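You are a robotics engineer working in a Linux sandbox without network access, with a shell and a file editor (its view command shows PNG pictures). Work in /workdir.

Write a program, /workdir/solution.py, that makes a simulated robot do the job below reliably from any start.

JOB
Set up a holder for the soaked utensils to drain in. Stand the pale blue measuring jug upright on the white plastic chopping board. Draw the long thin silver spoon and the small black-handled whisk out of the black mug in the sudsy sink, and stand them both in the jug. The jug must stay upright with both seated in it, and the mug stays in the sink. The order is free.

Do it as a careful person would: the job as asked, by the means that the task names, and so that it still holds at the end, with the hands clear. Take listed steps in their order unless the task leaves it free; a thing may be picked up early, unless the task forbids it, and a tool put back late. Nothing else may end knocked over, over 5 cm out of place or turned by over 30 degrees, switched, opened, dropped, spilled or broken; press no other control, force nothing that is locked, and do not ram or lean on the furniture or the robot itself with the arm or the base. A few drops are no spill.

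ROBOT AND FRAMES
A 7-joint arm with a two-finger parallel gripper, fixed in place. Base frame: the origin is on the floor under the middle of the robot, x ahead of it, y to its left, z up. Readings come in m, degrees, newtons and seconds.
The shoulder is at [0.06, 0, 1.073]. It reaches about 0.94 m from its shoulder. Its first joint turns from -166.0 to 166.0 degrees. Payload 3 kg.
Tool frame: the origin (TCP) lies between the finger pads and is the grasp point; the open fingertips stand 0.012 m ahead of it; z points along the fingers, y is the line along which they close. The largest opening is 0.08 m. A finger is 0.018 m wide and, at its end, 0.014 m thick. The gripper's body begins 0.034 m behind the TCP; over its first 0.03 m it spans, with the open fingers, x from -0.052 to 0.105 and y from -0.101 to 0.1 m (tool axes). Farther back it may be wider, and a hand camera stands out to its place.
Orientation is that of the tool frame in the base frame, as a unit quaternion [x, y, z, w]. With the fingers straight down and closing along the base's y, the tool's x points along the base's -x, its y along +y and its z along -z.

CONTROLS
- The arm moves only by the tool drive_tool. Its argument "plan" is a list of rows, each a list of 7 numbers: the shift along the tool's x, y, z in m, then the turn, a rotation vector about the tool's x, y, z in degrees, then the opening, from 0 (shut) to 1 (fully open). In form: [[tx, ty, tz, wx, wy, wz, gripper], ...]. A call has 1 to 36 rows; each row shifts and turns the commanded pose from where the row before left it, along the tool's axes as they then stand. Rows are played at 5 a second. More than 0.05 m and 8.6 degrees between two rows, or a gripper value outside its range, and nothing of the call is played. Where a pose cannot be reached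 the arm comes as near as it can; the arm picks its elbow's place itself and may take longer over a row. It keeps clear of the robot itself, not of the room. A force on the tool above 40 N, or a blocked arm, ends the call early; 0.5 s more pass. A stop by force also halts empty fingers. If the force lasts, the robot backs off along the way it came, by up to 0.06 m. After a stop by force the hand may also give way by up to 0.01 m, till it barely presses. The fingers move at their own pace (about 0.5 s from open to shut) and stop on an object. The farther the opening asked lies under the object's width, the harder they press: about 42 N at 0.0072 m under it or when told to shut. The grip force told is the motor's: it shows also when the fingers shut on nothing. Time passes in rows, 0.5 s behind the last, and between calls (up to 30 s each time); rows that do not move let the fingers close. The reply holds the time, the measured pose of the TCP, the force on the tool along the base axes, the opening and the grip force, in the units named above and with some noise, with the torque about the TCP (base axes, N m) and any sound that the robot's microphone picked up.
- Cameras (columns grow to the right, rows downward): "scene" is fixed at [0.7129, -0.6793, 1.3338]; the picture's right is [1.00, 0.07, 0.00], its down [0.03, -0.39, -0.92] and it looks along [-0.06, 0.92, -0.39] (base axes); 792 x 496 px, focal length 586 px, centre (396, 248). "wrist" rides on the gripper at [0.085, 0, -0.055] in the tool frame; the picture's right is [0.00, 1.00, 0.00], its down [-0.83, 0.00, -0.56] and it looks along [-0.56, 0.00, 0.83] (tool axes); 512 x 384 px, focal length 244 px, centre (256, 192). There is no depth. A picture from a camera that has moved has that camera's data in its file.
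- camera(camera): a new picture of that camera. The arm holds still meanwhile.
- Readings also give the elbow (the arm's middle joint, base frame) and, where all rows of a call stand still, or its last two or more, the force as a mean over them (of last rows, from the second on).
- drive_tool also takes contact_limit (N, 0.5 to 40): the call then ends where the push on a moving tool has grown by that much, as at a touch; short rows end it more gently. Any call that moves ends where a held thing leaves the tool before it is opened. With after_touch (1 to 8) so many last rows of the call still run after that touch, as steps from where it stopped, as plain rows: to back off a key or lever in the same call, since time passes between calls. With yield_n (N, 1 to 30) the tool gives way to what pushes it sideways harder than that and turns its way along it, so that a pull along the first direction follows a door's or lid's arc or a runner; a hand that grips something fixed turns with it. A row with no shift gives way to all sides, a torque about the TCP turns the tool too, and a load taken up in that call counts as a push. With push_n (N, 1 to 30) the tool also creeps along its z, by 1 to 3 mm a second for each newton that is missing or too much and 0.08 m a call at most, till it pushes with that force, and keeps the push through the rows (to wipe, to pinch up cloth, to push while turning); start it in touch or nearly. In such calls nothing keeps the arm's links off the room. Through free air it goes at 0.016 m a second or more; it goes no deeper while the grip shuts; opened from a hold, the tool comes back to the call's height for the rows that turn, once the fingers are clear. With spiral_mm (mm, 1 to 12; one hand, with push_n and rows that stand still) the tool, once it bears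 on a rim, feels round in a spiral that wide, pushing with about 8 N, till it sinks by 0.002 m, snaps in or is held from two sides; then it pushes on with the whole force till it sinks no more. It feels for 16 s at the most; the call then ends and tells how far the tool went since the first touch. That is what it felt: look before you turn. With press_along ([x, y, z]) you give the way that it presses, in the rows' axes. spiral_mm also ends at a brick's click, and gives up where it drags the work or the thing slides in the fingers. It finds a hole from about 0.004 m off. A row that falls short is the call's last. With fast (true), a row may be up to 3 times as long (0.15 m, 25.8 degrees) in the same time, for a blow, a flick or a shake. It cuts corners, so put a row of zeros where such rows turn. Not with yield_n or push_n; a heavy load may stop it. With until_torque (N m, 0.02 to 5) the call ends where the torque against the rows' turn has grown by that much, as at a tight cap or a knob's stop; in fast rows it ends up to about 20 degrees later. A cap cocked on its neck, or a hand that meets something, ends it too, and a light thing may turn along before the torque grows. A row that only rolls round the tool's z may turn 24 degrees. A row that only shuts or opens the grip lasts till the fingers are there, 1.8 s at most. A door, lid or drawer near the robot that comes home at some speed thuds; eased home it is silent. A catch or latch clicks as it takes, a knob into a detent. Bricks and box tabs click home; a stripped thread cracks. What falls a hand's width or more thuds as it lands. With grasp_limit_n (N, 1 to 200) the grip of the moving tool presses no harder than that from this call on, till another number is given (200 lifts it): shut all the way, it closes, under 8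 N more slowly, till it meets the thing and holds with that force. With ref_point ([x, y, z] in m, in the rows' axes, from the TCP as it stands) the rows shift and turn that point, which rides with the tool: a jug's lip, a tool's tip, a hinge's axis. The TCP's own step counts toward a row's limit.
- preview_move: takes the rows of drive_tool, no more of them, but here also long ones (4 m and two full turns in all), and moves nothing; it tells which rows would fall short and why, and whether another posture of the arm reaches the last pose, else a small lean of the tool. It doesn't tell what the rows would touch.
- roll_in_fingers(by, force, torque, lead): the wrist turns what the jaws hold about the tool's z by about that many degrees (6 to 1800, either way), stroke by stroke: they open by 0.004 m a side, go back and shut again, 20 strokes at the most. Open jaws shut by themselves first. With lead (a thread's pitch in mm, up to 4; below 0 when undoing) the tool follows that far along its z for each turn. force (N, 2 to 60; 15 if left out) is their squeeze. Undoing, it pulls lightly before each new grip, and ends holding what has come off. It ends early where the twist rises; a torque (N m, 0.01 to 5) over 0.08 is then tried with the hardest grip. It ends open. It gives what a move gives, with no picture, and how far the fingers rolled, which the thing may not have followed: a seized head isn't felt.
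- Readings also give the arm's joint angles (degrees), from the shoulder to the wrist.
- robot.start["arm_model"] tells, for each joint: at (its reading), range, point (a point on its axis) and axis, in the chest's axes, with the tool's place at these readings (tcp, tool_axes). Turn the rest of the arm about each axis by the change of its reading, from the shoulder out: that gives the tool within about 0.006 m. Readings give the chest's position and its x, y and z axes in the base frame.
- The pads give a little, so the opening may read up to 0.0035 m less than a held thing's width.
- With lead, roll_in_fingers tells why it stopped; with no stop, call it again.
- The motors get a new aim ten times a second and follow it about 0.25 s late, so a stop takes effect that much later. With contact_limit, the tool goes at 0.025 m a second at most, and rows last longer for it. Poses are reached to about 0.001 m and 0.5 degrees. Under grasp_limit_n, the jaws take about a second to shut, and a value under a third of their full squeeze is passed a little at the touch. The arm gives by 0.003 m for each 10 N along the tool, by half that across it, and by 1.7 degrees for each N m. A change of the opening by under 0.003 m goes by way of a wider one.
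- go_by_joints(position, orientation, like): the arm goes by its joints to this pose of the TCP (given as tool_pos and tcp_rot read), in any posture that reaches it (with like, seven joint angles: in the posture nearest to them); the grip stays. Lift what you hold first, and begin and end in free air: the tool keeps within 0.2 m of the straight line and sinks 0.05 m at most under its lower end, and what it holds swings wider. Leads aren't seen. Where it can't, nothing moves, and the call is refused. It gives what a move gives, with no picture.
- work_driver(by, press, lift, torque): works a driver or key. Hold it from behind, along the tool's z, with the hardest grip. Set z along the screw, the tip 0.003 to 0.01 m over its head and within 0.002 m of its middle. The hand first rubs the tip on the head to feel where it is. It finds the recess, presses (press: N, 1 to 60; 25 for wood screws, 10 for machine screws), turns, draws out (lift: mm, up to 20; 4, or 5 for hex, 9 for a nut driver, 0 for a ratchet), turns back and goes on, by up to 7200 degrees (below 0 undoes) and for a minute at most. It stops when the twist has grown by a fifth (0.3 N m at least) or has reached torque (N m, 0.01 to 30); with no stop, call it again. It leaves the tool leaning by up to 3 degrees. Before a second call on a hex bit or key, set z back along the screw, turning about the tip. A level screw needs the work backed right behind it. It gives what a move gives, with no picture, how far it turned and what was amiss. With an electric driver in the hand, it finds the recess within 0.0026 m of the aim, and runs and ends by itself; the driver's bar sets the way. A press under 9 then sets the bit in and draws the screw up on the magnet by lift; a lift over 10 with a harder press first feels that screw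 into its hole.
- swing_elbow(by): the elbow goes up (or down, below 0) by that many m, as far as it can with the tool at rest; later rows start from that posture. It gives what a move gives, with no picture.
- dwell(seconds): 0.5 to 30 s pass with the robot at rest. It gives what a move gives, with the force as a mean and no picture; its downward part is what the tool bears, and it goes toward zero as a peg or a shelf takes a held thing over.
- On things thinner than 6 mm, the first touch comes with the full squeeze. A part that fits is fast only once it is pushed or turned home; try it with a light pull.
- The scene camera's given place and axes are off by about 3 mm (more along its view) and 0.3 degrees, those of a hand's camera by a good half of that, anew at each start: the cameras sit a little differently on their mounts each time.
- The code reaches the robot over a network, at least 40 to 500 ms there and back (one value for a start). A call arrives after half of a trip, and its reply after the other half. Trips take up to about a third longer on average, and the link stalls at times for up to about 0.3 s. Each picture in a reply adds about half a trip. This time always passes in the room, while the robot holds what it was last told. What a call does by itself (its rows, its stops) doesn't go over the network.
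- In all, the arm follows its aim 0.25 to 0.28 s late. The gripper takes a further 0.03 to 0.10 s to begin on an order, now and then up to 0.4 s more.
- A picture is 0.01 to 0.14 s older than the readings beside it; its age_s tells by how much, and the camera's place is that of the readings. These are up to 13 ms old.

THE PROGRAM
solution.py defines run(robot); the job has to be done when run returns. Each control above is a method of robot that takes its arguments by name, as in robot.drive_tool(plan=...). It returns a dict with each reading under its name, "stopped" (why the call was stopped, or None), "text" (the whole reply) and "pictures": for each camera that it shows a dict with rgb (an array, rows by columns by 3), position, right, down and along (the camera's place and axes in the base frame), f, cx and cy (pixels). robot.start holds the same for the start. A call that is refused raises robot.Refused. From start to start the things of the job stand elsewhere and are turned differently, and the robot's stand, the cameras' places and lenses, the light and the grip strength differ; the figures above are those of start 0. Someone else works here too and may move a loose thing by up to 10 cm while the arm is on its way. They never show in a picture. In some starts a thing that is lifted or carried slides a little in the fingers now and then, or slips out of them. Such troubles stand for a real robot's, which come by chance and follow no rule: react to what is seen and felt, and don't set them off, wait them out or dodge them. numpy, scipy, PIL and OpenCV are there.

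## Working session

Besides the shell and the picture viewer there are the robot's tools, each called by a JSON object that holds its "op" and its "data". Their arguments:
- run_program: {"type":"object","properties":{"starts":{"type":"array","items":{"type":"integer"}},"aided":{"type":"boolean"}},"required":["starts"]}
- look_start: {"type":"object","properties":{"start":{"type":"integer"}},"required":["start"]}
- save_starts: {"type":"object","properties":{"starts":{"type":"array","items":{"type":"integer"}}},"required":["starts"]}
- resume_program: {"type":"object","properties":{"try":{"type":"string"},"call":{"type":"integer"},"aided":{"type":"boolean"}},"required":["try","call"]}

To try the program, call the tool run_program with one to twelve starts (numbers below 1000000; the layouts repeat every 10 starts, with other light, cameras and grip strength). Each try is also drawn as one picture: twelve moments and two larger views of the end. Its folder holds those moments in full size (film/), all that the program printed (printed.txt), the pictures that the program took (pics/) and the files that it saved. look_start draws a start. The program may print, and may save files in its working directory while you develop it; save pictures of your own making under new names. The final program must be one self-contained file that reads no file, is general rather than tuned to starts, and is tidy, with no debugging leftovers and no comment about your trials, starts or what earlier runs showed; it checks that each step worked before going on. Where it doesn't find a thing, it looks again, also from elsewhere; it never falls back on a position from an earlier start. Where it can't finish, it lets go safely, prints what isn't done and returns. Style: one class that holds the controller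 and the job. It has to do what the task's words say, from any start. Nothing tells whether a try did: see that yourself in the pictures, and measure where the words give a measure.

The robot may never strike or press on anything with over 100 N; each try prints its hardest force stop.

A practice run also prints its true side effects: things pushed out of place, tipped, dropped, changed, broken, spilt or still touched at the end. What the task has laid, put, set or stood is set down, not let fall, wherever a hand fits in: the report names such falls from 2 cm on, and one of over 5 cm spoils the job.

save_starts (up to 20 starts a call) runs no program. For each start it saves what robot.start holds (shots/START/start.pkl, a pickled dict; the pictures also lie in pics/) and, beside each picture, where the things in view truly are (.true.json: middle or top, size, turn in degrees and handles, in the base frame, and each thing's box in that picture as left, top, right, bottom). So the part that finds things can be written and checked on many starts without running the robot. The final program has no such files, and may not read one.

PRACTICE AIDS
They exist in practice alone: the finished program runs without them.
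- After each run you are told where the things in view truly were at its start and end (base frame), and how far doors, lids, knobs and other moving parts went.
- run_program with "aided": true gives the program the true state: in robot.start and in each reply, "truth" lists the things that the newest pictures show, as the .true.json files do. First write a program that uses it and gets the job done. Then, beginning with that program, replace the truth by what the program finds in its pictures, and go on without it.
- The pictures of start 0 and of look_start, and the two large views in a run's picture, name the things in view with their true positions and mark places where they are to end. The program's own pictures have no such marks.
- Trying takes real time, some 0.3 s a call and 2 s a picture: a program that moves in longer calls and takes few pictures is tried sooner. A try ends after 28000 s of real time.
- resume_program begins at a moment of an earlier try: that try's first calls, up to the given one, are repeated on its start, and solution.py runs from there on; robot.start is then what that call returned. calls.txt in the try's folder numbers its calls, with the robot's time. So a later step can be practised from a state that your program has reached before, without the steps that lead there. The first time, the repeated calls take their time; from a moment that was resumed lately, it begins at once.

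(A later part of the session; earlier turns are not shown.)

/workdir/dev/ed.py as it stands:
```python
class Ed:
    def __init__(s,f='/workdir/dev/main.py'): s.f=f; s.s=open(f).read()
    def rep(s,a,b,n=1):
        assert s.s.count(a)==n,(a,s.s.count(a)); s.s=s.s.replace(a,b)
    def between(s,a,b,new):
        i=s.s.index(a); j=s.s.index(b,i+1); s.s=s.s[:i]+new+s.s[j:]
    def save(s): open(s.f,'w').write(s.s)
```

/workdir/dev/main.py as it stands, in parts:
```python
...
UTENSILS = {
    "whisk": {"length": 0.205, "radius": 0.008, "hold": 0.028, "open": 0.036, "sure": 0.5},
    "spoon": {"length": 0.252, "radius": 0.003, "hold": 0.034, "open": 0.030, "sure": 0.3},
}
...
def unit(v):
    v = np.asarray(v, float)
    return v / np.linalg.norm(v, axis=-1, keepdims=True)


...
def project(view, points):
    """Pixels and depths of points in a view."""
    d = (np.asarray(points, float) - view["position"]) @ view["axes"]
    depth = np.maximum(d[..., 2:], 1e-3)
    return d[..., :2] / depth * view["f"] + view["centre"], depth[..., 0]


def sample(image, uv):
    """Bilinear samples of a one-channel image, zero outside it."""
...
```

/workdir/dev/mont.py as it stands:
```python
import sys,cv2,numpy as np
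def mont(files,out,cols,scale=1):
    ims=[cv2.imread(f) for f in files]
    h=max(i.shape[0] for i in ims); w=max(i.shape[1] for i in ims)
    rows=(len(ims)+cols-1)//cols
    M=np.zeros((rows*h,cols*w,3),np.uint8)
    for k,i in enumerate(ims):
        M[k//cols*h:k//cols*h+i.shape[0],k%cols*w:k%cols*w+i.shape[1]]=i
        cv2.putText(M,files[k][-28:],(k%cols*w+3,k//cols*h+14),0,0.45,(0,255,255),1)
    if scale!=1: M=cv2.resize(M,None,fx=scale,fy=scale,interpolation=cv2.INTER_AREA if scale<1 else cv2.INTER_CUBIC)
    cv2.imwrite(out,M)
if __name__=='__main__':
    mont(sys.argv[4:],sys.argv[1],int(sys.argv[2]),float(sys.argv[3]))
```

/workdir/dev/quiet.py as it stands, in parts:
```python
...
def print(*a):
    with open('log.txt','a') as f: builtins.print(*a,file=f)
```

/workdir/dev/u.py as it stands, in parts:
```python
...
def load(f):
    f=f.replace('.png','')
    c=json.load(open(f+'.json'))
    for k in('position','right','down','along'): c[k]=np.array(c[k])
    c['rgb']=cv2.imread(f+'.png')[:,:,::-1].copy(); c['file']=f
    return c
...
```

```bash
cd /workdir/dev && sed -n 308,614p main.py
```

```text
            fits.append({"rim": rim, "radius": MUG_RIM_R - 0.002, "floor": 0.036, "depth": MUG_DEPTH, "score": score})
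        return max(fits, key=lambda fit: fit["score"])

    # ------------------------------------------------------------------ finding the utensils

    @staticmethod
    def rod_evidence(views, name, feet, axes, spots, slack=0.0):
        """Per view, line and spot along it: how much it looks like this utensil's handle, and if it is seen."""
        shape = UTENSILS[name]
        points = feet[:, None] + axes[:, None] * spots[:, None]
        radius = shape["radius"] * np.clip(spots / (0.8 * shape["length"]), 0.75, 1.0)[:, None]
        fits, frees = [], []
        for view in views:
            uv, depth = project(view, points)
            run = unit(uv[:, -1] - uv[:, 0] + 1e-9)
            normal = np.stack([run[:, 1], -run[:, 0]], 1)[:, None]
            scale = (view["f"] / depth)[..., None]
            inner, outer = normal * scale * radius * 0.55, normal * (scale * (radius + slack) + 2.0)
            left, right, a, b = (sample(view["light"], uv + d) for d in (outer, -outer, inner, -inner))
            if name == "whisk":
                core = np.maximum(a, b)
                sides = np.tanh(np.maximum(left - core, 0) / 0.7) + np.tanh(np.maximum(right - core, 0) / 0.7)
                fit = (sides + 1) / 3 * np.clip((-0.6 - core) / 0.4, 0, 1)
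            else:
                core = (a + b + sample(view["light"], uv)) / 3
                contrast = np.maximum(np.minimum(left, right) - core, 0.5 * (core - np.maximum(left, right)))
                cool = sample(view["cool"], uv) - np.maximum(sample(view["cool"], uv + outer), sample(view["cool"], uv - outer))
                nx, ny = normal[..., 0], normal[..., 1]
                aligned = sample(view["grain"][0], uv) * (nx * nx - ny * ny) + sample(view["grain"][1], uv) * 2 * nx * ny
                fit = np.tanh(np.maximum(contrast, 0) / 0.35 + np.clip(cool, 0, 0.15) * 3) * np.clip(aligned / 0.7, 0, 1)
            free = sample(view["free"], uv + outer) * sample(view["free"], uv - outer)
            fits.append(fit * free)
            frees.append(free)
        return np.array(fits), np.array(frees)

    def rod_score(self, views, name, feet, axes, spots, slack=0.0):
        """How well all views agree that the handle runs along each of these lines."""
        fit, free = self.rod_evidence(views, name, feet, axes, spots, slack)
        return np.exp(np.log((fit + 0.1 * (1 - free)).mean(2) + 0.03).mean(0))

    def find_standing(self, views, name, vessel):
        """The utensil that stands in this vessel, as its foot, axis and tip, or None."""
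        shape, rim, depth = UTENSILS[name], vessel["rim"], vessel["depth"]
        length = shape["length"]
        if name == "spoon":
            views = [self.hide(v, rim + level(np.arange(0, 361, 10.0)) * (vessel["radius"] + 0.002), 0.012) for v in views]
        feet = grid(rim - UP * depth, vessel["floor"], 0.004)
        feet = feet[np.linalg.norm((feet - rim)[:, :2], axis=1) < vessel["floor"] + 0.001]
        rests = rim + level(np.arange(0, 360, 4.0)) * (vessel["radius"] - shape["radius"])
        axes = unit(rests[None] - feet[:, None]).reshape(-1, 3)
        feet = np.repeat(feet, len(rests), 0)
        rough = self.rod_score(views, name, feet, axes, np.linspace(length - 0.06, length - 0.02, 3), 0.002)
        keep = np.argsort(-rough)[:1500]
        feet, axes = feet[keep], axes[keep]
        spots = np.linspace(0.122, length - 0.012, 24)
        scores = self.rod_score(views, name, feet, axes, spots, 0.001)
        low_z, high_z = rim[2] - depth + 0.11, rim[2] - depth + 0.85 * length

        def lines(rows):
            low, high = np.c_[rows[:, :2], np.full(len(rows), low_z)], np.c_[rows[:, 2:], np.full(len(rows), high_z)]
            axis = unit(high - low)
            return low - axis * 0.11 / axis[:, 2:], axis

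        def inside_score(rows):
            foot, axis = lines(rows)
            beyond = np.linalg.norm((foot + axis * depth / axis[:, 2:] - rim)[:, :2], axis=1) + shape["radius"] - vessel["radius"]
            return self.rod_score(views, name, foot, axis, spots) - 50.0 * np.maximum(beyond, 0)

        fits = []
        for _ in range(3):
            k = np.argmax(scores)
            start = np.concatenate([(feet[k] + axes[k] / axes[k, 2] * (z - feet[k, 2]))[:2] for z in (low_z, high_z)])
            fits.append(climb(inside_score, start, [0.002] * 4, 2))
            scores[np.linalg.norm(feet - feet[k] + (axes - axes[k]) * length, axis=1) < 0.015] = 0.0
        best, score = max(fits, key=lambda fit: fit[1])
        foot, axis = lines(best[None])
        ends = np.arange(length - 0.03, length + 0.02, 0.001)
        fit, free = self.rod_evidence(views, name, foot, axis, ends)
        profile = fit[:, 0].sum(0) / np.maximum(free[:, 0].sum(0), 1.0)
        end = ends[np.argmax(np.cumsum(profile - 0.5 * profile[:15].mean()))]
        tip = foot[0] + axis[0] * (0.5 * (end + length))
        return {"foot": tip - axis[0] * length, "axis": axis[0], "tip": tip, "score": score}

    def measure_held(self, view, background):
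        """The angle between the fingers and the held utensil, from what is new in the scene camera's picture."""
        (pos, axes), angle = self.pose, self.held["angle"]
        change = np.array(view["colours"]) - np.array(background["colours"])
        change = np.linalg.norm(change - np.median(change, (1, 2), keepdims=True), axis=0)
        angles = angle + np.arange(-24.0, 24.1, 0.5)
        rods = np.outer(np.sin(np.radians(angles)), axes[:, 0]) + np.outer(np.cos(np.radians(angles)), axes[:, 2])
        uv, _ = project(view, pos + rods[:, None] * np.linspace(0.025, self.held["reach"] - 0.03, 60)[:, None])
        run = uv[:, -1] - uv[:, 0]
        normal = unit(np.stack([run[:, 1], -run[:, 0]], 1))[:, None, None]
        lines = uv[:, None] + normal * np.arange(-9.0, 9.1, 0.5)[:, None, None]
        ridge = sample(change, lines) - np.maximum(sample(change, lines + 8 * normal), sample(change, lines - 8 * normal))
        scores = np.tanh(np.maximum(ridge, 0) / 0.3).mean(2).max(1)
        near_best = angles[scores > scores.max() - 0.08]
        if scores.max() > 0.5 and np.ptp(near_best) < 14 and np.linalg.norm(run, axis=1).min() > 45:
            return float(near_best.mean()), scores.max(), np.ptp(near_best)
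        return angle, scores.max(), np.ptp(near_best)

    # ------------------------------------------------------------------ reach and clearance

    @staticmethod
    def wrist_distance(pos, axes):
        """How far from the shoulder the wrist has to be for this pose of the tool."""
        to_shoulder = SHOULDER - pos + HAND_LENGTH * axes[:, 2]
        along = to_shoulder @ axes[:, 2]
        return float(np.hypot(along, np.linalg.norm(to_shoulder - along * axes[:, 2]) - WRIST_OFFSET))

    def in_reach(self, positions, axes):
        return all(WRIST_NEAR <= self.wrist_distance(p, axes) <= WRIST_FAR for p in positions)

    @staticmethod
    def bearing(point):
        return heading_of(point - SHOULDER)

    @staticmethod
    def clearance(obstacles, positions, axes, opening, fingers=True):
        """The least distance between obstacle points and the hand, a set of boxes, at these positions."""
        w = opening / 2
        boxes = np.array([
            ((-0.021, 0.0, -0.050), (0.021, 0.101, -0.034)), ((-0.034, 0.0, -0.110), (0.034, 0.104, -0.050)),
            ((0.030, 0.0, -0.090), (0.112, 0.018, -0.040)), ((-0.054, 0.0, -0.085), (-0.030, 0.047, -0.040)),
            ((-0.055, 0.0, -0.260), (0.055, 0.060, -0.110)),
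            ((-0.009, w, -0.012), (0.009, w + 0.014, 0.012)), ((-0.011, w + 0.006, -0.034), (0.011, w + 0.027, -0.016)),
        ])[:None if fingers else -2]
        local = ((obstacles[None] - np.array(positions)[:, None]) @ axes).reshape(-1, 1, 3)
        local[..., 1] = np.abs(local[..., 1])
        beyond = np.maximum(boxes[:, 0] - local, local - boxes[:, 1])
        return float((np.linalg.norm(np.maximum(beyond, 0), axis=2) + np.minimum(beyond.max(2), 0)).min())

    @staticmethod
    def rod_points(utensil):
        return np.linspace(utensil["foot"], utensil["tip"], 36)

    def jug_points(self, jug):
        handle = jug["base"] + level(jug["handle"]) * JUG_HANDLE[:, :1] + UP * JUG_HANDLE[:, 1:]
        spout = jug["base"] + level(jug["handle"]) * JUG_SPOUT[:, :1] + UP * JUG_SPOUT[:, 1:]
        return np.vstack([self.jug_body(jug["base"])[48:], handle + UP * 0.005, spout])

    # ------------------------------------------------------------------ moving

    @property
    def pose(self):
        return np.array(self.state["tool_pos"]), Rotation.from_quat(self.state["tcp_rot"]).as_matrix()

    def follow(self, poses, **options):
        """Drive through these poses; returns why the arm stopped early, or None."""
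        pos, axes = self.pose
        rows = []
        for next_pos, next_axes in poses:
            spin = Rotation.from_matrix(axes.T @ next_axes).as_rotvec(degrees=True)
            rows.append([float(x) for x in (*(axes.T @ (next_pos - pos)), *spin, self.opening / FULL_OPENING)])
            pos, axes = next_pos, next_axes
        for first in range(0, len(rows), 36):
            self.state = self.robot.drive_tool(plan=rows[first:first + 36], **options)
            self.check_grip()
            if self.state["stopped"]:
                return self.state["stopped"]
        return None

    def path(self, waypoints, step):
        """Short steps from the present pose through the waypoints, bent round the robot's column."""
        poses, (pos, axes) = [], self.pose
        for goal, goal_axes in waypoints:
            a, b = self.bearing(pos), self.bearing(goal)
            near, far = turn(UP, -a) @ (pos - SHOULDER), turn(UP, -b) @ (goal - SHOULDER)
            spin = Rotation.from_matrix((turn(UP, -a) @ axes).T @ turn(UP, -b) @ goal_axes).as_rotvec()
            distance = np.hypot(np.linalg.norm(far - near), np.radians(b - a) * max(near[0], far[0]))
            count = int(np.ceil(max(distance / step, (np.degrees(np.linalg.norm(spin)) + abs(b - a)) / 7.5, 1)))
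            for t in np.linspace(0, 1, count + 1)[1:]:
                swing = turn(UP, a + t * (b - a))
                poses.append((SHOULDER + swing @ (near + t * (far - near)),
                              swing @ turn(UP, -a) @ axes @ Rotation.from_rotvec(t * spin).as_matrix()))
            pos, axes = goal, goal_axes
        return poses

    def move(self, *waypoints, step=0.04):
        """Move through free air."""
        stopped = self.follow(self.path(waypoints, step))
        if stopped:
            raise Setback(f"the arm was stopped ({stopped})")

    def settle(self, pos, axes):
        """Take out what is left of the last move's error."""
        for _ in range(2):
            if np.linalg.norm(self.pose[0] - pos) > 0.0015:
                self.move((pos, axes), step=0.01)
        if np.linalg.norm(self.pose[0] - pos) > 0.008:
            raise Setback("the hand did not get to its place")

    def feel(self, pos, axes, limit, step):
        """Move slowly to a pose; returns whether something was touched on the way."""
        return self.follow(self.path([(pos, axes)], step), contact_limit=limit) is not None

    def within_reach(self, pos, axes):
        """This position, drawn in toward the robot as far as the arm's length asks."""
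        for _ in range(80):
            if self.wrist_distance(pos, axes) <= WRIST_FAR:
                break
            pos = pos - level(self.bearing(pos)) * 0.005
        return pos

    def travel(self, pos, axes, height=TRANSIT_Z):
        """Go up, across above everything, and down to a pose, with the elbow high."""
        start, start_axes = self.pose
        waypoints = []
        if np.linalg.norm((pos - start)[:2]) > 0.25:
            if start[2] < height - 0.01:
                waypoints.append((self.within_reach(np.r_[start[:2], height], start_axes), start_axes))
            if pos[2] < height - 0.01:
                waypoints.append((self.within_reach(np.r_[pos[:2], height], axes), axes))
        self.move(*waypoints, (pos, axes))
        if abs(self.state["joint angles"][2]) > 25:
            self.state = self.robot.swing_elbow(by=0.3)

    def glide(self, pos, axes):
        """Move along a straight line, starting and ending gently."""
        start, start_axes = self.pose
        spin = Rotation.from_matrix(start_axes.T @ axes).as_rotvec()
        count = int(np.ceil(1.5 * max(np.linalg.norm(pos - start) / 0.025, np.degrees(np.linalg.norm(spin)) / 7.5, 1)))
        t = np.linspace(0, 1, count + 1)[1:]
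        stopped = self.follow([(start + s * (pos - start), start_axes @ Rotation.from_rotvec(s * spin).as_matrix())
                               for s in t * t * (3 - 2 * t)])
        if stopped:
            raise Setback(f"the arm was stopped ({stopped})")

    def look_from(self, target, heading, back, height, lean):
        """A picture from a camera place `back` before the target along `heading` and `height` above it."""
        axes = hand_axes(heading, lean)
        pos = target - level(heading) * back + UP * height - axes @ CAMERA_IN_TOOL
        pos[2] = max(pos[2], CARRY_Z) if self.held else pos[2]
        self.travel(self.within_reach(pos, axes), axes)
        return self.look()

    # ------------------------------------------------------------------ holding

    def set_fingers(self, opening):
        self.opening = opening
        self.state = self.robot.drive_tool(plan=[[0.0] * 6 + [opening / FULL_OPENING]])

    def grip(self, name, opening):
        """Shut the fingers; returns whether they hold this thing, else opens them again."""
        self.set_fingers(0.0)
        narrowest, widest = HELD_WIDTHS[name]
        if narrowest < self.state["opening"] < widest:
            self.held = {"name": name}
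        else:
            self.set_fingers(opening)
        return self.held is not None

    def check_grip(self):
        if self.held and self.state["opening"] < HELD_WIDTHS[self.held["name"]][0]:
            name, self.held = self.held["name"], None
            raise Setback(f"the {name} has slipped out of the fingers")

    def release(self, opening, away):
        """Open the fingers and take them off what they held."""
        self.held = None
        self.set_fingers(opening)
        pos, axes = self.pose
        self.move((pos + away, axes), step=0.015)

    def rise(self):
        """Go straight up, out of everything's way."""
        pos, axes = self.pose
        if pos[2] < TRANSIT_Z - 0.02:
            self.move((self.within_reach(np.r_[pos[:2], TRANSIT_Z], axes), axes))
        self.opening = self.opening if self.held else FULL_OPENING

    # ------------------------------------------------------------------ looking round

    def survey(self):
        """Find whichever of the jug, the board and the mug is not known, from high over the counter."""
        pos, axes = self.pose
        self.move((self.within_reach(np.r_[pos[:2], max(pos[2], 1.33)], axes), axes))
        places = grid(SHOULDER * (1, 1, 0), 1.0, 0.012)
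        distance = np.linalg.norm(places[:, :2] - SHOULDER[:2], axis=1)
        places = places[(distance > 0.22) & (distance < 1.0) & (places[:, 0] > -0.35)]
        for headings, back in (((-35, 20, 75), 0.66), ((100, 50, 0, -60), 0.56)):
            views = [self.look_from(np.r_[SHOULDER[:2], COUNTER_Z] + level(h), h, back, 0.52, -8) for h in headings]
            self.jug = self.jug or if_sure(self.find_jug(views, places + UP * COUNTER_Z), 0.35)
            if self.jug:
                views = [self.hide(view, self.jug_body(self.jug["base"], 0.005)) for view in views]
            self.board = self.board or if_sure(self.find_board(views, places + UP * BOARD_Z), 0.65)
            self.mug = self.mug or if_sure(self.find_mug(views, places + UP * MUG_RIM_Z), 0.27)
            if self.jug and self.board and self.mug:
                return
        raise Setback("the jug, the board or the mug is not to be seen")

    def on_board(self, base, margin):
        offset = turn(UP, -self.board["heading"]) @ (base - self.board["top"])
        return abs(offset[0]) < BOARD_LENGTH / 2 - margin and abs(offset[1]) < BOARD_WIDTH / 2 - margin

    def jug_placed(self):
        return bool(self.jug and self.board and self.on_board(self.jug["base"], JUG_FOOT_R + 0.008))

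    def look_at_board(self):
        top = self.board["top"]
        view = self.look_from(top, self.bearing(top), 0.09, 0.42, -10)
        view = self.hide(view, self.jug_body(self.jug["base"], 0.005))
        self.board = if_sure(self.find_board([view], grid(top, 0.15, 0.012)), 0.6)
        if not self.board:
            raise Setback("the board is not where it was")

    def look_at_jug(self, sides):
```

```bash
cd /workdir && ls runs | tail -50; ls runs/010_*start20* runs/010_*start20*/pics | head -60
```

```text
005_start13
005_start7
006_start12
006_start19
006_start26
006_start28
006_start34
006_start37
007_start0
008_start1
008_start2
008_start3
008_start4
008_start5
008_start6
008_start7
008_start8
008_start9
009_start10
009_start11
009_start12
009_start13
009_start14
009_start15
009_start16
009_start17
009_start18
009_start19
009_start2
009_start6
010_start20
010_start21
010_start22
010_start23
010_start24
010_start25
010_start27
010_start28
011_start19
011_start40
011_start41
011_start42
011_start43
011_start44
011_start45
011_start46
011_start47
011_start48
011_start49
011_start50
runs/010_start20:
calls.txt
film
film.png
log.txt
pics
printed.txt
solution.py

runs/010_start20/pics:
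000_scene.json
000_scene.png
000_wrist.json
000_wrist.png
005_wrist.json
005_wrist.png
007_wrist.json
007_wrist.png
010_wrist.json
010_wrist.png
013_wrist.json
013_wrist.png
015_wrist.json
015_wrist.png
018_wrist.json
018_wrist.png
020_wrist.json
020_wrist.png
022_wrist.json
022_wrist.png
026_wrist.json
026_wrist.png
039_wrist.json
039_wrist.png
041_wrist.json
041_wrist.png
043_wrist.json
043_wrist.png
046_wrist.json
046_wrist.png
048_wrist.json
048_wrist.png
051_wrist.json
051_wrist.png
054_wrist.json
054_wrist.png
057_wrist.json
057_wrist.png
072_wrist.json
072_wrist.png
075_wrist.json
075_wrist.png
077_wrist.json
077_wrist.png
079_wrist.json
079_wrist.png
092_wrist.json
092_wrist.png
095_wrist.json
095_wrist.png
```

View /workdir/start0/pics/000_scene.png

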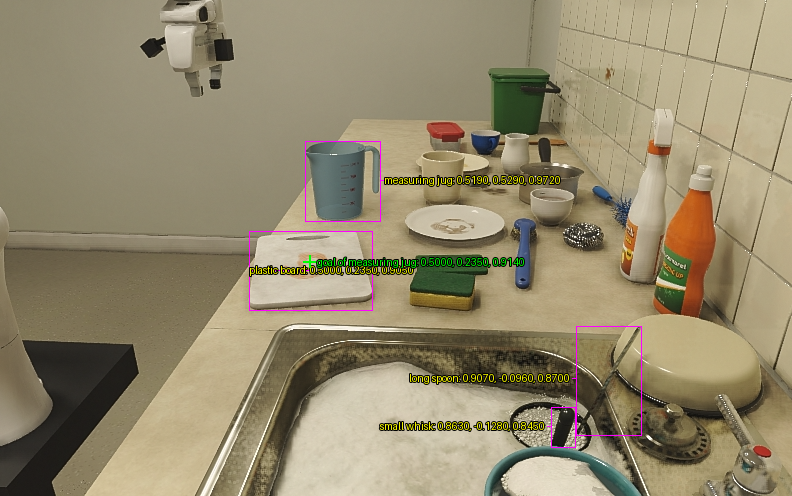

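```bash
cd /workdir/dev && cp main.py main_v2.py && python3 - <<'E'
from ed import Ed
e=Ed()
e.between("    @staticmethod\n    def rod_evidence","    def rod_score",'''    @staticmethod
    def rod_evidence(views, name, feet, axes, spots, slack=0.0):
        """Per view, line and spot along it: how much it looks like this utensil's handle, and if it is seen."""
        shape = UTENSILS[name]
        points = feet[:, None] + axes[:, None] * spots[:, None]
        radius = shape["radius"] * np.clip(spots / (0.8 * shape["length"]), 0.75, 1.0)[:, None]
        inside, outside = (0.55 * radius, radius) if name == "whisk" else (0.0016, 0.0045)
        fits, frees = [], []
        for view in views:
            uv, depth = project(view, points)
            run = unit(uv[:, -1] - uv[:, 0] + 1e-9)
            normal = np.stack([run[:, 1], -run[:, 0]], 1)[:, None]
            scale = (view["f"] / depth)[..., None]
            inner, outer = normal * scale * inside, normal * (scale * (outside + slack) + 2.0)
            left, right, a, b = (sample(view["light"], uv + d) for d in (outer, -outer, inner, -inner))
            if name == "whisk":
                core = np.maximum(a, b)
                sides = np.tanh(np.maximum(left - core, 0) / 0.7) + np.tanh(np.maximum(right - core, 0) / 0.7)
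                fit = (sides + 1) / 3 * np.clip((-0.6 - core) / 0.4, 0, 1)
            else:
                core = np.array([a, b, sample(view["light"], uv)])
                dark, bright = (core.min(0) + core.mean(0)) / 2, (core.max(0) + core.mean(0)) / 2
                contrast = np.maximum(np.minimum(left, right) - dark, bright - np.maximum(left, right))
                left, right, core = (sample(view["cool"], uv + d) for d in (outer, -outer, 0.0))
                tint = np.maximum(core - np.maximum(left, right), np.minimum(left, right) - core)
                nx, ny = normal[..., 0], normal[..., 1]
                aligned = sample(view["grain"][0], uv) * (nx * nx - ny * ny) + sample(view["grain"][1], uv) * 2 * nx * ny
                fit = np.tanh(np.maximum(contrast, 0) / 0.2 + 3 * np.clip(tint, 0, 0.2)) * np.clip((aligned + 0.1) / 0.5, 0, 1)
            free = sample(view["free"], uv + outer) * sample(view["free"], uv - outer)
            fits.append(fit * free)
            frees.append(free)
        return np.array(fits), np.array(frees)

''')
e.save()
E
for s in 20 21 22 23 24 25 27 28; do ls ../runs/010_start$s/pics/*_wrist.png | tail -1; done > /tmp/l.txt; python3 mont.py /tmp/m.png 3 1.0 $(cat /tmp/l.txt); cat ../runs/010_start2[0-3]/printed.txt
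```

```text
whisk dropped at [0.682 0.069 1.251] 11 20
spoon dropped at [0.728 0.093 1.289] 10 19
whisk dropped at [0.596 0.149 1.255] 14 23
spoon dropped at [0.611 0.177 1.303] 14 22
whisk dropped at [0.615 0.122 1.273] 14 19
spoon dropped at [0.767 0.049 1.262] 7 18
whisk dropped at [0.548 0.37  1.273] 16 21
spoon dropped at [0.67  0.306 1.272] 7 17
```

View /tmp/m.png

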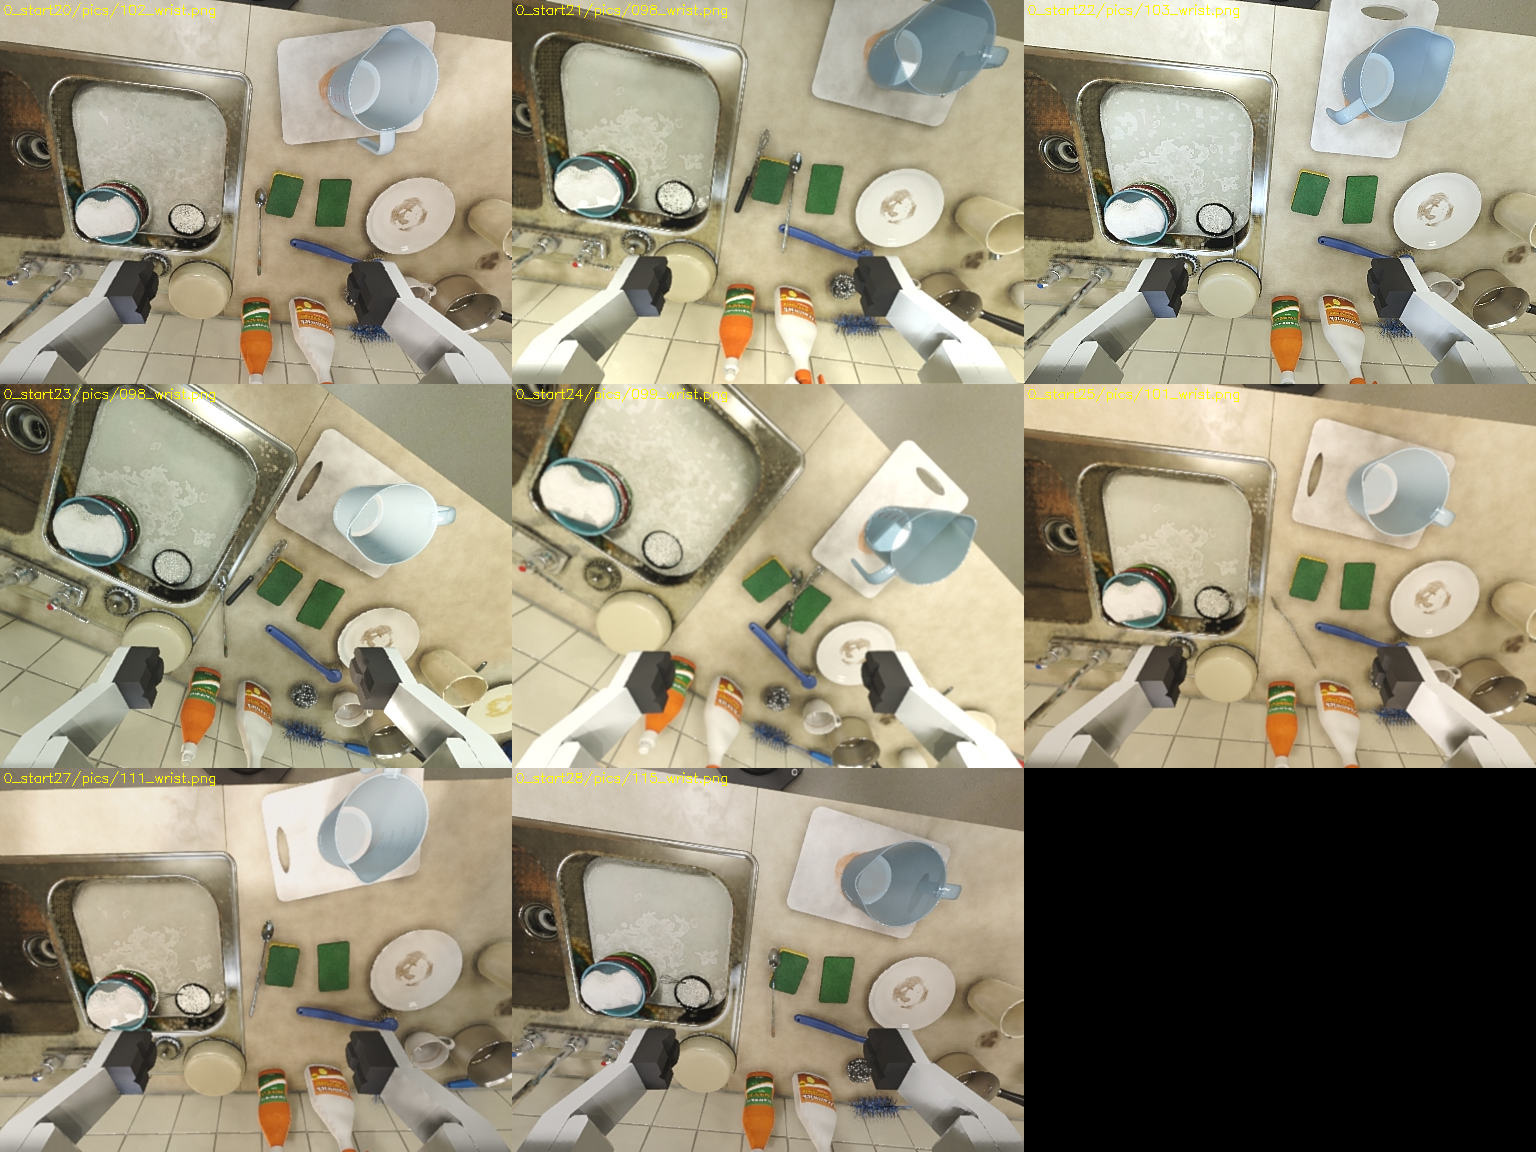

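```bash
cd /workdir && head -20 runs/011_start49/log.txt | cut -c1-420; cat runs/011_start49/printed.txt; python3 - <<'E'
import pickle,glob,numpy as np
for s in range(0,40):
    try: d=pickle.load(open(f'/workdir/shots/{s}/start.pkl','rb'))
    except Exception as e: continue
    print(s,d['tool_pos'],np.round(d['tcp_rot'],2),d['joint angles'],d['chest position'])
print([(j['range']) for j in d['arm_model']['joints']] if 'joints' in d['arm_model'] else d['arm_model'])
E
```

```text
1 drive_tool 2  t 1.0 [-0.0088, 0.4645, 1.1952] F [0.7, 0.1, -0.7] T [-0.01, -0.01, 0.0] o 0.08 0.0 q [43, -26, 46, 118, 18, 81, 83]  ["out of reach, approached as far as the arm can: row 1 (row 1: the arm would meet the robot's body; short by 0.026 m and 0.0 degrees)"]
2 drive_tool 4  t 2.1 [-0.0088, 0.4645, 1.195] F [0.7, 0.8, -0.3] T [0.01, -0.03, 0.03] o 0.08 0.1 q [43, -26, 46, 118, 18, 81, 83]  ["out of reach, approached as far as the arm can: row 1 (row 1: the arm would meet the robot's body; short by 0.034 m and 0.0 degrees)"]
3 drive_tool 33  t 3.2 [-0.0088, 0.4645, 1.1951] F [-0.3, -0.1, -0.1] T [-0.01, 0.0, -0.01] o 0.08 0.1 q [43, -26, 46, 118, 18, 81, 83]  ["out of reach, approached as far as the arm can: row 1 (row 1: the arm would meet the robot's body; short by 0.028 m and 0.0 degrees)"]
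4 swing_elbow 0 {'by': 0.3} t 4.5 [-0.0088, 0.4645, 1.1951] F [-0.4, -0.1, -0.3] T [0.0, -0.01, 0.05] o 0.08 0.1 q [43, -26, 46, 118, 18, 81, 83]  
5 camera wrist
6 drive_tool 26  t 6.2 [-0.0088, 0.4645, 1.1951] F [-0.5, 0.9, 0.2] T [0.01, 0.01, 0.02] o 0.08 0.1 q [43, -26, 46, 118, 18, 81, 83]  ["out of reach, approached as far as the arm can: row 1 (row 1: the arm would meet the robot's body; short by 0.028 m and 0.0 degrees)"]
7 swing_elbow 0 {'by': 0.3} t 7.5 [-0.0088, 0.4645, 1.1951] F [1.2, -1.0, -0.4] T [-0.02, -0.02, 0.01] o 0.08 0.0 q [43, -26, 46, 118, 18, 81, 83]  
8 camera wrist
9 drive_tool 17  t 9.2 [-0.0088, 0.4645, 1.1951] F [0.5, 0.3, -0.9] T [0.01, 0.0, 0.0] o 0.08 0.0 q [43, -26, 46, 118, 18, 81, 83]  ["out of reach, approached as far as the arm can: row 1 (row 1: the arm would meet the robot's body; short by 0.015 m and 4.0 degrees)"]
10 swing_elbow 0 {'by': 0.3} t 10.5 [-0.0088, 0.4645, 1.195] F [0.2, -0.4, 0.5] T [0.01, 0.0, 0.05] o 0.08 0.0 q [43, -26, 46, 118, 18, 81, 83]  
11 camera wrist
  find_jug -> {base=[0.01, 0.737, 0.9] handle=140 score=0.7107} [0.6s]
  find_board -> {top=[0.172, 0.49, 0.911] heading=129.5 score=0.8438} [1.8s]
  find_mug -> {rim=[0.7347, 0.5094, 0.8587] radius=0.043 floor=0.036 depth=0.1 score=0.2485} [0.4s]
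12 drive_tool 14  t 15.0 [-0.0088, 0.4645, 1.1951] F [-0.4, 0.2, 0.1] T [0.01, 0.07, -0.05] o 0.08 0.0 q [43, -26, 46, 118, 18, 81, 83]  ["out of reach, approached as far as the arm can: row 1 (row 1: the arm would meet the robot's body; short by 0.012 m and 7.0 degrees)"]
13 swing_elbow 0 {'by': 0.3} t 16.2 [-0.0088, 0.4645, 1.1951] F [-0.8, -0.1, -0.1] T [0.0, 0.02, -0.01] o 0.08 0.0 q [43, -26, 46, 118, 18, 81, 83]  
14 camera wrist
15 drive_tool 22  t 18.0 [-0.0088, 0.4645, 1.1951] F [-0.7, -0.1, 0.2] T [0.0, -0.02, 0.01] o 0.08 0.1 q [43, -26, 46, 118, 18, 81, 83]  ["out of reach, approached as far as the arm can: row 1 (row 1: the arm would meet the robot's body; short by 0.027 m and 0.0 degrees)"]
16 swing_elbow 0 {'by': 0.3} t 19.2 [-0.0088, 0.4645, 1.195] F [0.3, 0.4, -0.2] T [0.04, 0.0, 0.0] o 0.08 0.0 q [43, -26, 46, 118, 18, 81, 83]  
17 camera wrist
Looking again, as the jug, the board or the mug is not to be seen.
Done: the jug stands on the board with the whisk and the spoon in it.
0 [0.2878, 0.4073, 1.1839] [0. 1. 0. 0.] [58.0, -17.1, 2.4, 120.4, 0.7, 76.6, 60.1] [-0.0001, 0.0003, 1.073]
1 [0.4172, 0.2481, 1.2255] [0. 1. 0. 0.] [31.8, -22.5, 2.4, 119.3, 0.9, 83.1, 33.9] [0.0, -0.0001, 1.073]
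2 [0.5469, -0.0227, 1.1896] [0. 1. 0. 0.] [-0.8, -13.5, -1.6, 116.0, -0.4, 77.4, -2.3] [-0.0, 0.0001, 1.073]
3 [0.4125, 0.2231, 1.1754] [0. 1. 0. 0.] [29.6, -25.9, 2.3, 129.6, 1.0, 76.3, 31.4] [0.0, -0.0002, 1.073]
4 [0.3994, 0.0955, 1.1361] [0. 1. 0. 0.] [12.7, -37.6, 2.5, 144.1, 1.6, 73.4, 14.2] [-0.0001, 0.0001, 1.073]
5 [0.4424, 0.2937, 1.16] [0. 1. 0. 0.] [35.1, -14.2, 2.2, 121.1, 0.6, 73.1, 37.1] [0.0001, 0.0, 1.0729]
6 [0.357, 0.1666, 1.2303] [0. 1. 0. 0.] [22.1, -39.1, 5.0, 131.3, 3.1, 87.8, 25.9] [0.0001, 0.0, 1.0731]
7 [0.3781, -0.1057, 1.205] [0. 1. 0. 0.] [-12.6, -40.7, -4.1, 136.1, -2.7, 84.6, -15.5] [-0.0001, -0.0001, 1.0729]
8 [0.3711, -0.1113, 1.1673] [ 0.  1. -0.  0.] [-12.2, -42.2, -5.7, 142.4, -4.0, 79.7, -15.7] [0.0001, -0.0001, 1.0729]
9 [0.1215, 0.3933, 1.1899] [ 0.  1.  0. -0.] [77.3, -29.4, 3.0, 130.3, 1.6, 79.1, 79.6] [-0.0, -0.0001, 1.0729]
10 [0.4695, 0.1599, 1.1782] [0. 1. 0. 0.] [19.7, -21.8, 1.4, 125.6, 0.5, 76.2, 20.9] [-0.0001, -0.0003, 1.0732]
11 [0.504, 0.0389, 1.1993] [0. 1. 0. 0.] [3.0, -20.8, 1.7, 121.7, 0.6, 79.1, 4.5] [0.0001, -0.0, 1.0731]
12 [0.4329, 0.0719, 1.1479] [0. 1. 0. 0.] [8.6, -32.5, 2.0, 138.8, 1.1, 73.7, 9.9] [-0.0, -0.0002, 1.0731]
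13 [0.5161, -0.0402, 1.2342] [0. 1. 0. 0.] [-1.4, -18.3, -3.1, 114.2, -1.0, 84.1, -4.2] [-0.0, 0.0001, 1.073]
14 [0.3861, 0.25, 1.2387] [0. 1. 0. 0.] [32.5, -26.4, 3.9, 120.7, 1.7, 85.6, 35.8] [-0.0001, 0.0, 1.073]
15 [0.3425, -0.1511, 1.2054] [0. 1. 0. 0.] [-14.9, -44.1, -9.1, 137.6, -6.3, 86.1, -21.1] [0.0001, 0.0001, 1.073]
16 [0.4983, -0.1813, 1.2366] [0. 1. 0. 0.] [-20.4, -15.3, -1.8, 111.0, -0.5, 84.3, -22.1] [0.0001, 0.0, 1.0731]
17 [0.4211, -0.0864, 1.2035] [0. 1. 0. 0.] [-8.7, -34.1, -3.6, 131.8, -2.1, 82.2, -11.4] [-0.0001, 0.0, 1.0731]
18 [0.2881, -0.4558, 1.2364] [0. 1. 0. 0.] [-61.2, -9.1, -2.0, 104.5, -0.3, 84.5, -63.2] [-0.0001, 0.0001, 1.073]
19 [0.1506, 0.4746, 1.1976] [0. 1. 0. 0.] [78.2, -14.2, 0.9, 115.6, 0.2, 78.6, 79.0] [0.0001, 0.0, 1.0731]
20 [0.2874, 0.3166, 1.2209] [0. 1. 0. 0.] [51.1, -30.4, 2.5, 126.6, 1.3, 83.8, 53.1] [0.0001, -0.0001, 1.0732]
21 [0.4455, 0.2052, 1.2138] [0. 1. 0. 0.] [24.8, -22.3, 2.7, 120.9, 1.0, 81.4, 27.1] [0.0, 0.0, 1.073]
22 [0.3675, 0.3621, 1.1499] [0. 1. 0. 0.] [49.1, -15.2, 0.5, 123.6, 0.1, 71.6, 49.5] [-0.0002, -0.0001, 1.073]
23 [0.2869, 0.35, 1.191] [0. 1. 0. 0.] [53.5, -25.9, 2.9, 127.3, 1.3, 78.6, 55.9] [0.0001, -0.0, 1.073]
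24 [0.1658, 0.3548, 1.1491] [0. 1. 0. 0.] [70.5, -34.3, 2.4, 140.0, 1.4, 74.3, 72.1] [-0.0001, -0.0, 1.0733]
25 [0.3911, -0.0559, 1.1851] [0. 1. 0. 0.] [-3.3, -41.0, -4.6, 139.1, -3.1, 81.8, -6.4] [-0.0001, 0.0002, 1.073]
26 [0.4506, 0.0459, 1.1864] [0. 1. 0. 0.] [3.4, -30.2, 2.6, 131.4, 1.3, 78.7, 5.4] [0.0, -0.0, 1.073]
27 [0.3989, -0.0321, 1.1787] [0. 1. 0. 0.] [-1.2, -40.1, -3.1, 139.5, -2.0, 80.5, -3.3] [0.0, 0.0, 1.0728]
28 [0.4476, -0.1615, 1.1524] [0. 1. 0. 0.] [-21.0, -25.1, -1.4, 132.3, -0.6, 72.8, -22.0] [-0.0001, -0.0001, 1.0729]
29 [0.1516, 0.4381, 1.1869] [-0.  1.  0.  0.] [72.0, -20.6, 5.3, 123.2, 1.9, 77.3, 76.5] [-0.0, 0.0001, 1.073]
30 [0.2693, 0.3671, 1.1684] [0. 1. 0. 0.] [65.0, -24.9, -4.0, 129.7, -1.7, 75.1, 61.8] [-0.0001, 0.0, 1.0729]
31 [0.3701, 0.1721, 1.1782] [0. 1. 0. 0.] [23.4, -37.4, 4.3, 137.8, 2.7, 79.6, 26.4] [-0.0001, 0.0, 1.0731]
32 [0.4015, 0.0861, 1.2002] [0. 1. 0. 0.] [9.3, -37.6, 3.6, 134.8, 2.2, 82.8, 11.9] [0.0, 0.0, 1.0732]
33 [0.4268, 0.3419, 1.177] [0. 1. 0. 0.] [42.0, -11.0, 0.9, 115.3, 0.2, 75.7, 42.9] [0.0001, 0.0002, 1.0729]
34 [0.0417, 0.4103, 1.2126] [0. 1. 0. 0.] [61.7, -30.0, 24.0, 124.7, 11.8, 83.3, 81.3] [-0.0001, 0.0002, 1.073]
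35 [0.4789, 0.079, 1.1686] [0. 1. 0. 0.] [8.6, -24.2, 1.8, 129.2, 0.8, 75.0, 10.0] [0.0, -0.0001, 1.073]
36 [0.4416, 0.2168, 1.1898] [0. 1. 0. 0.] [27.4, -22.0, 1.9, 124.1, 0.7, 77.9, 29.0] [-0.0001, 0.0, 1.0729]
37 [0.4016, 0.0851, 1.1466] [0. 1. 0. 0.] [11.3, -37.8, 2.2, 142.8, 1.4, 75.0, 12.7] [-0.0001, 0.0001, 1.0729]
38 [0.4772, 0.0869, 1.1603] [0. 1. 0. 0.] [10.6, -24.1, 1.0, 130.3, 0.4, 73.8, 11.4] [0.0, 0.0, 1.0732]
39 [-0.1235, 0.3917, 1.2106] [-0.  1.  0.  0.] [27.2, -60.2, 53.1, 117.8, 45.5, 103.3, 73.7] [-0.0001, -0.0001, 1.0731]
{'at': [27.16, -60.24, 53.06, 117.8, 45.47, 103.29, 73.71], 'range': [[-164.0, 164.0], [-99.0, 99.0], [-164.0, 164.0], [6.0, 174.0], [-164.0, 164.0], [-33.0, 179.0], [-209.0, 119.0]], 'point': [[0.06, 0.0, 0.0], [0.06, 0.0, 0.0], [-0.1841, -0.1252, 0.1569], [-0.1923, -0.0553, 0.1999], [-0.1479, 0.3072, 0.3445], [-0.1479, 0.3072, 0.3445], [-0.1233, 0.3916, 0.2375]], 'axis': [[0.0, 0.0, 1.0], [-0.4564, 0.8898, 0.0], [-0.7724, -0.3962, 0.4964], [-0.6273, 0.3536, -0.6939], [0.2723, 0.9343, 0.23], [-0.96, 0.2798, -0.0001], [0.0001, 0.0, -1.0]], 'slides': [False, False, False, False, False, False, False], 'tcp': [-0.1233, 0.3916, 0.1375], 'tool_axes': [[-1.0, -0.0007, -0.0001], [-0.0007, 1.0, 0.0], [0.0001, 0.0, -1.0]]}
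```

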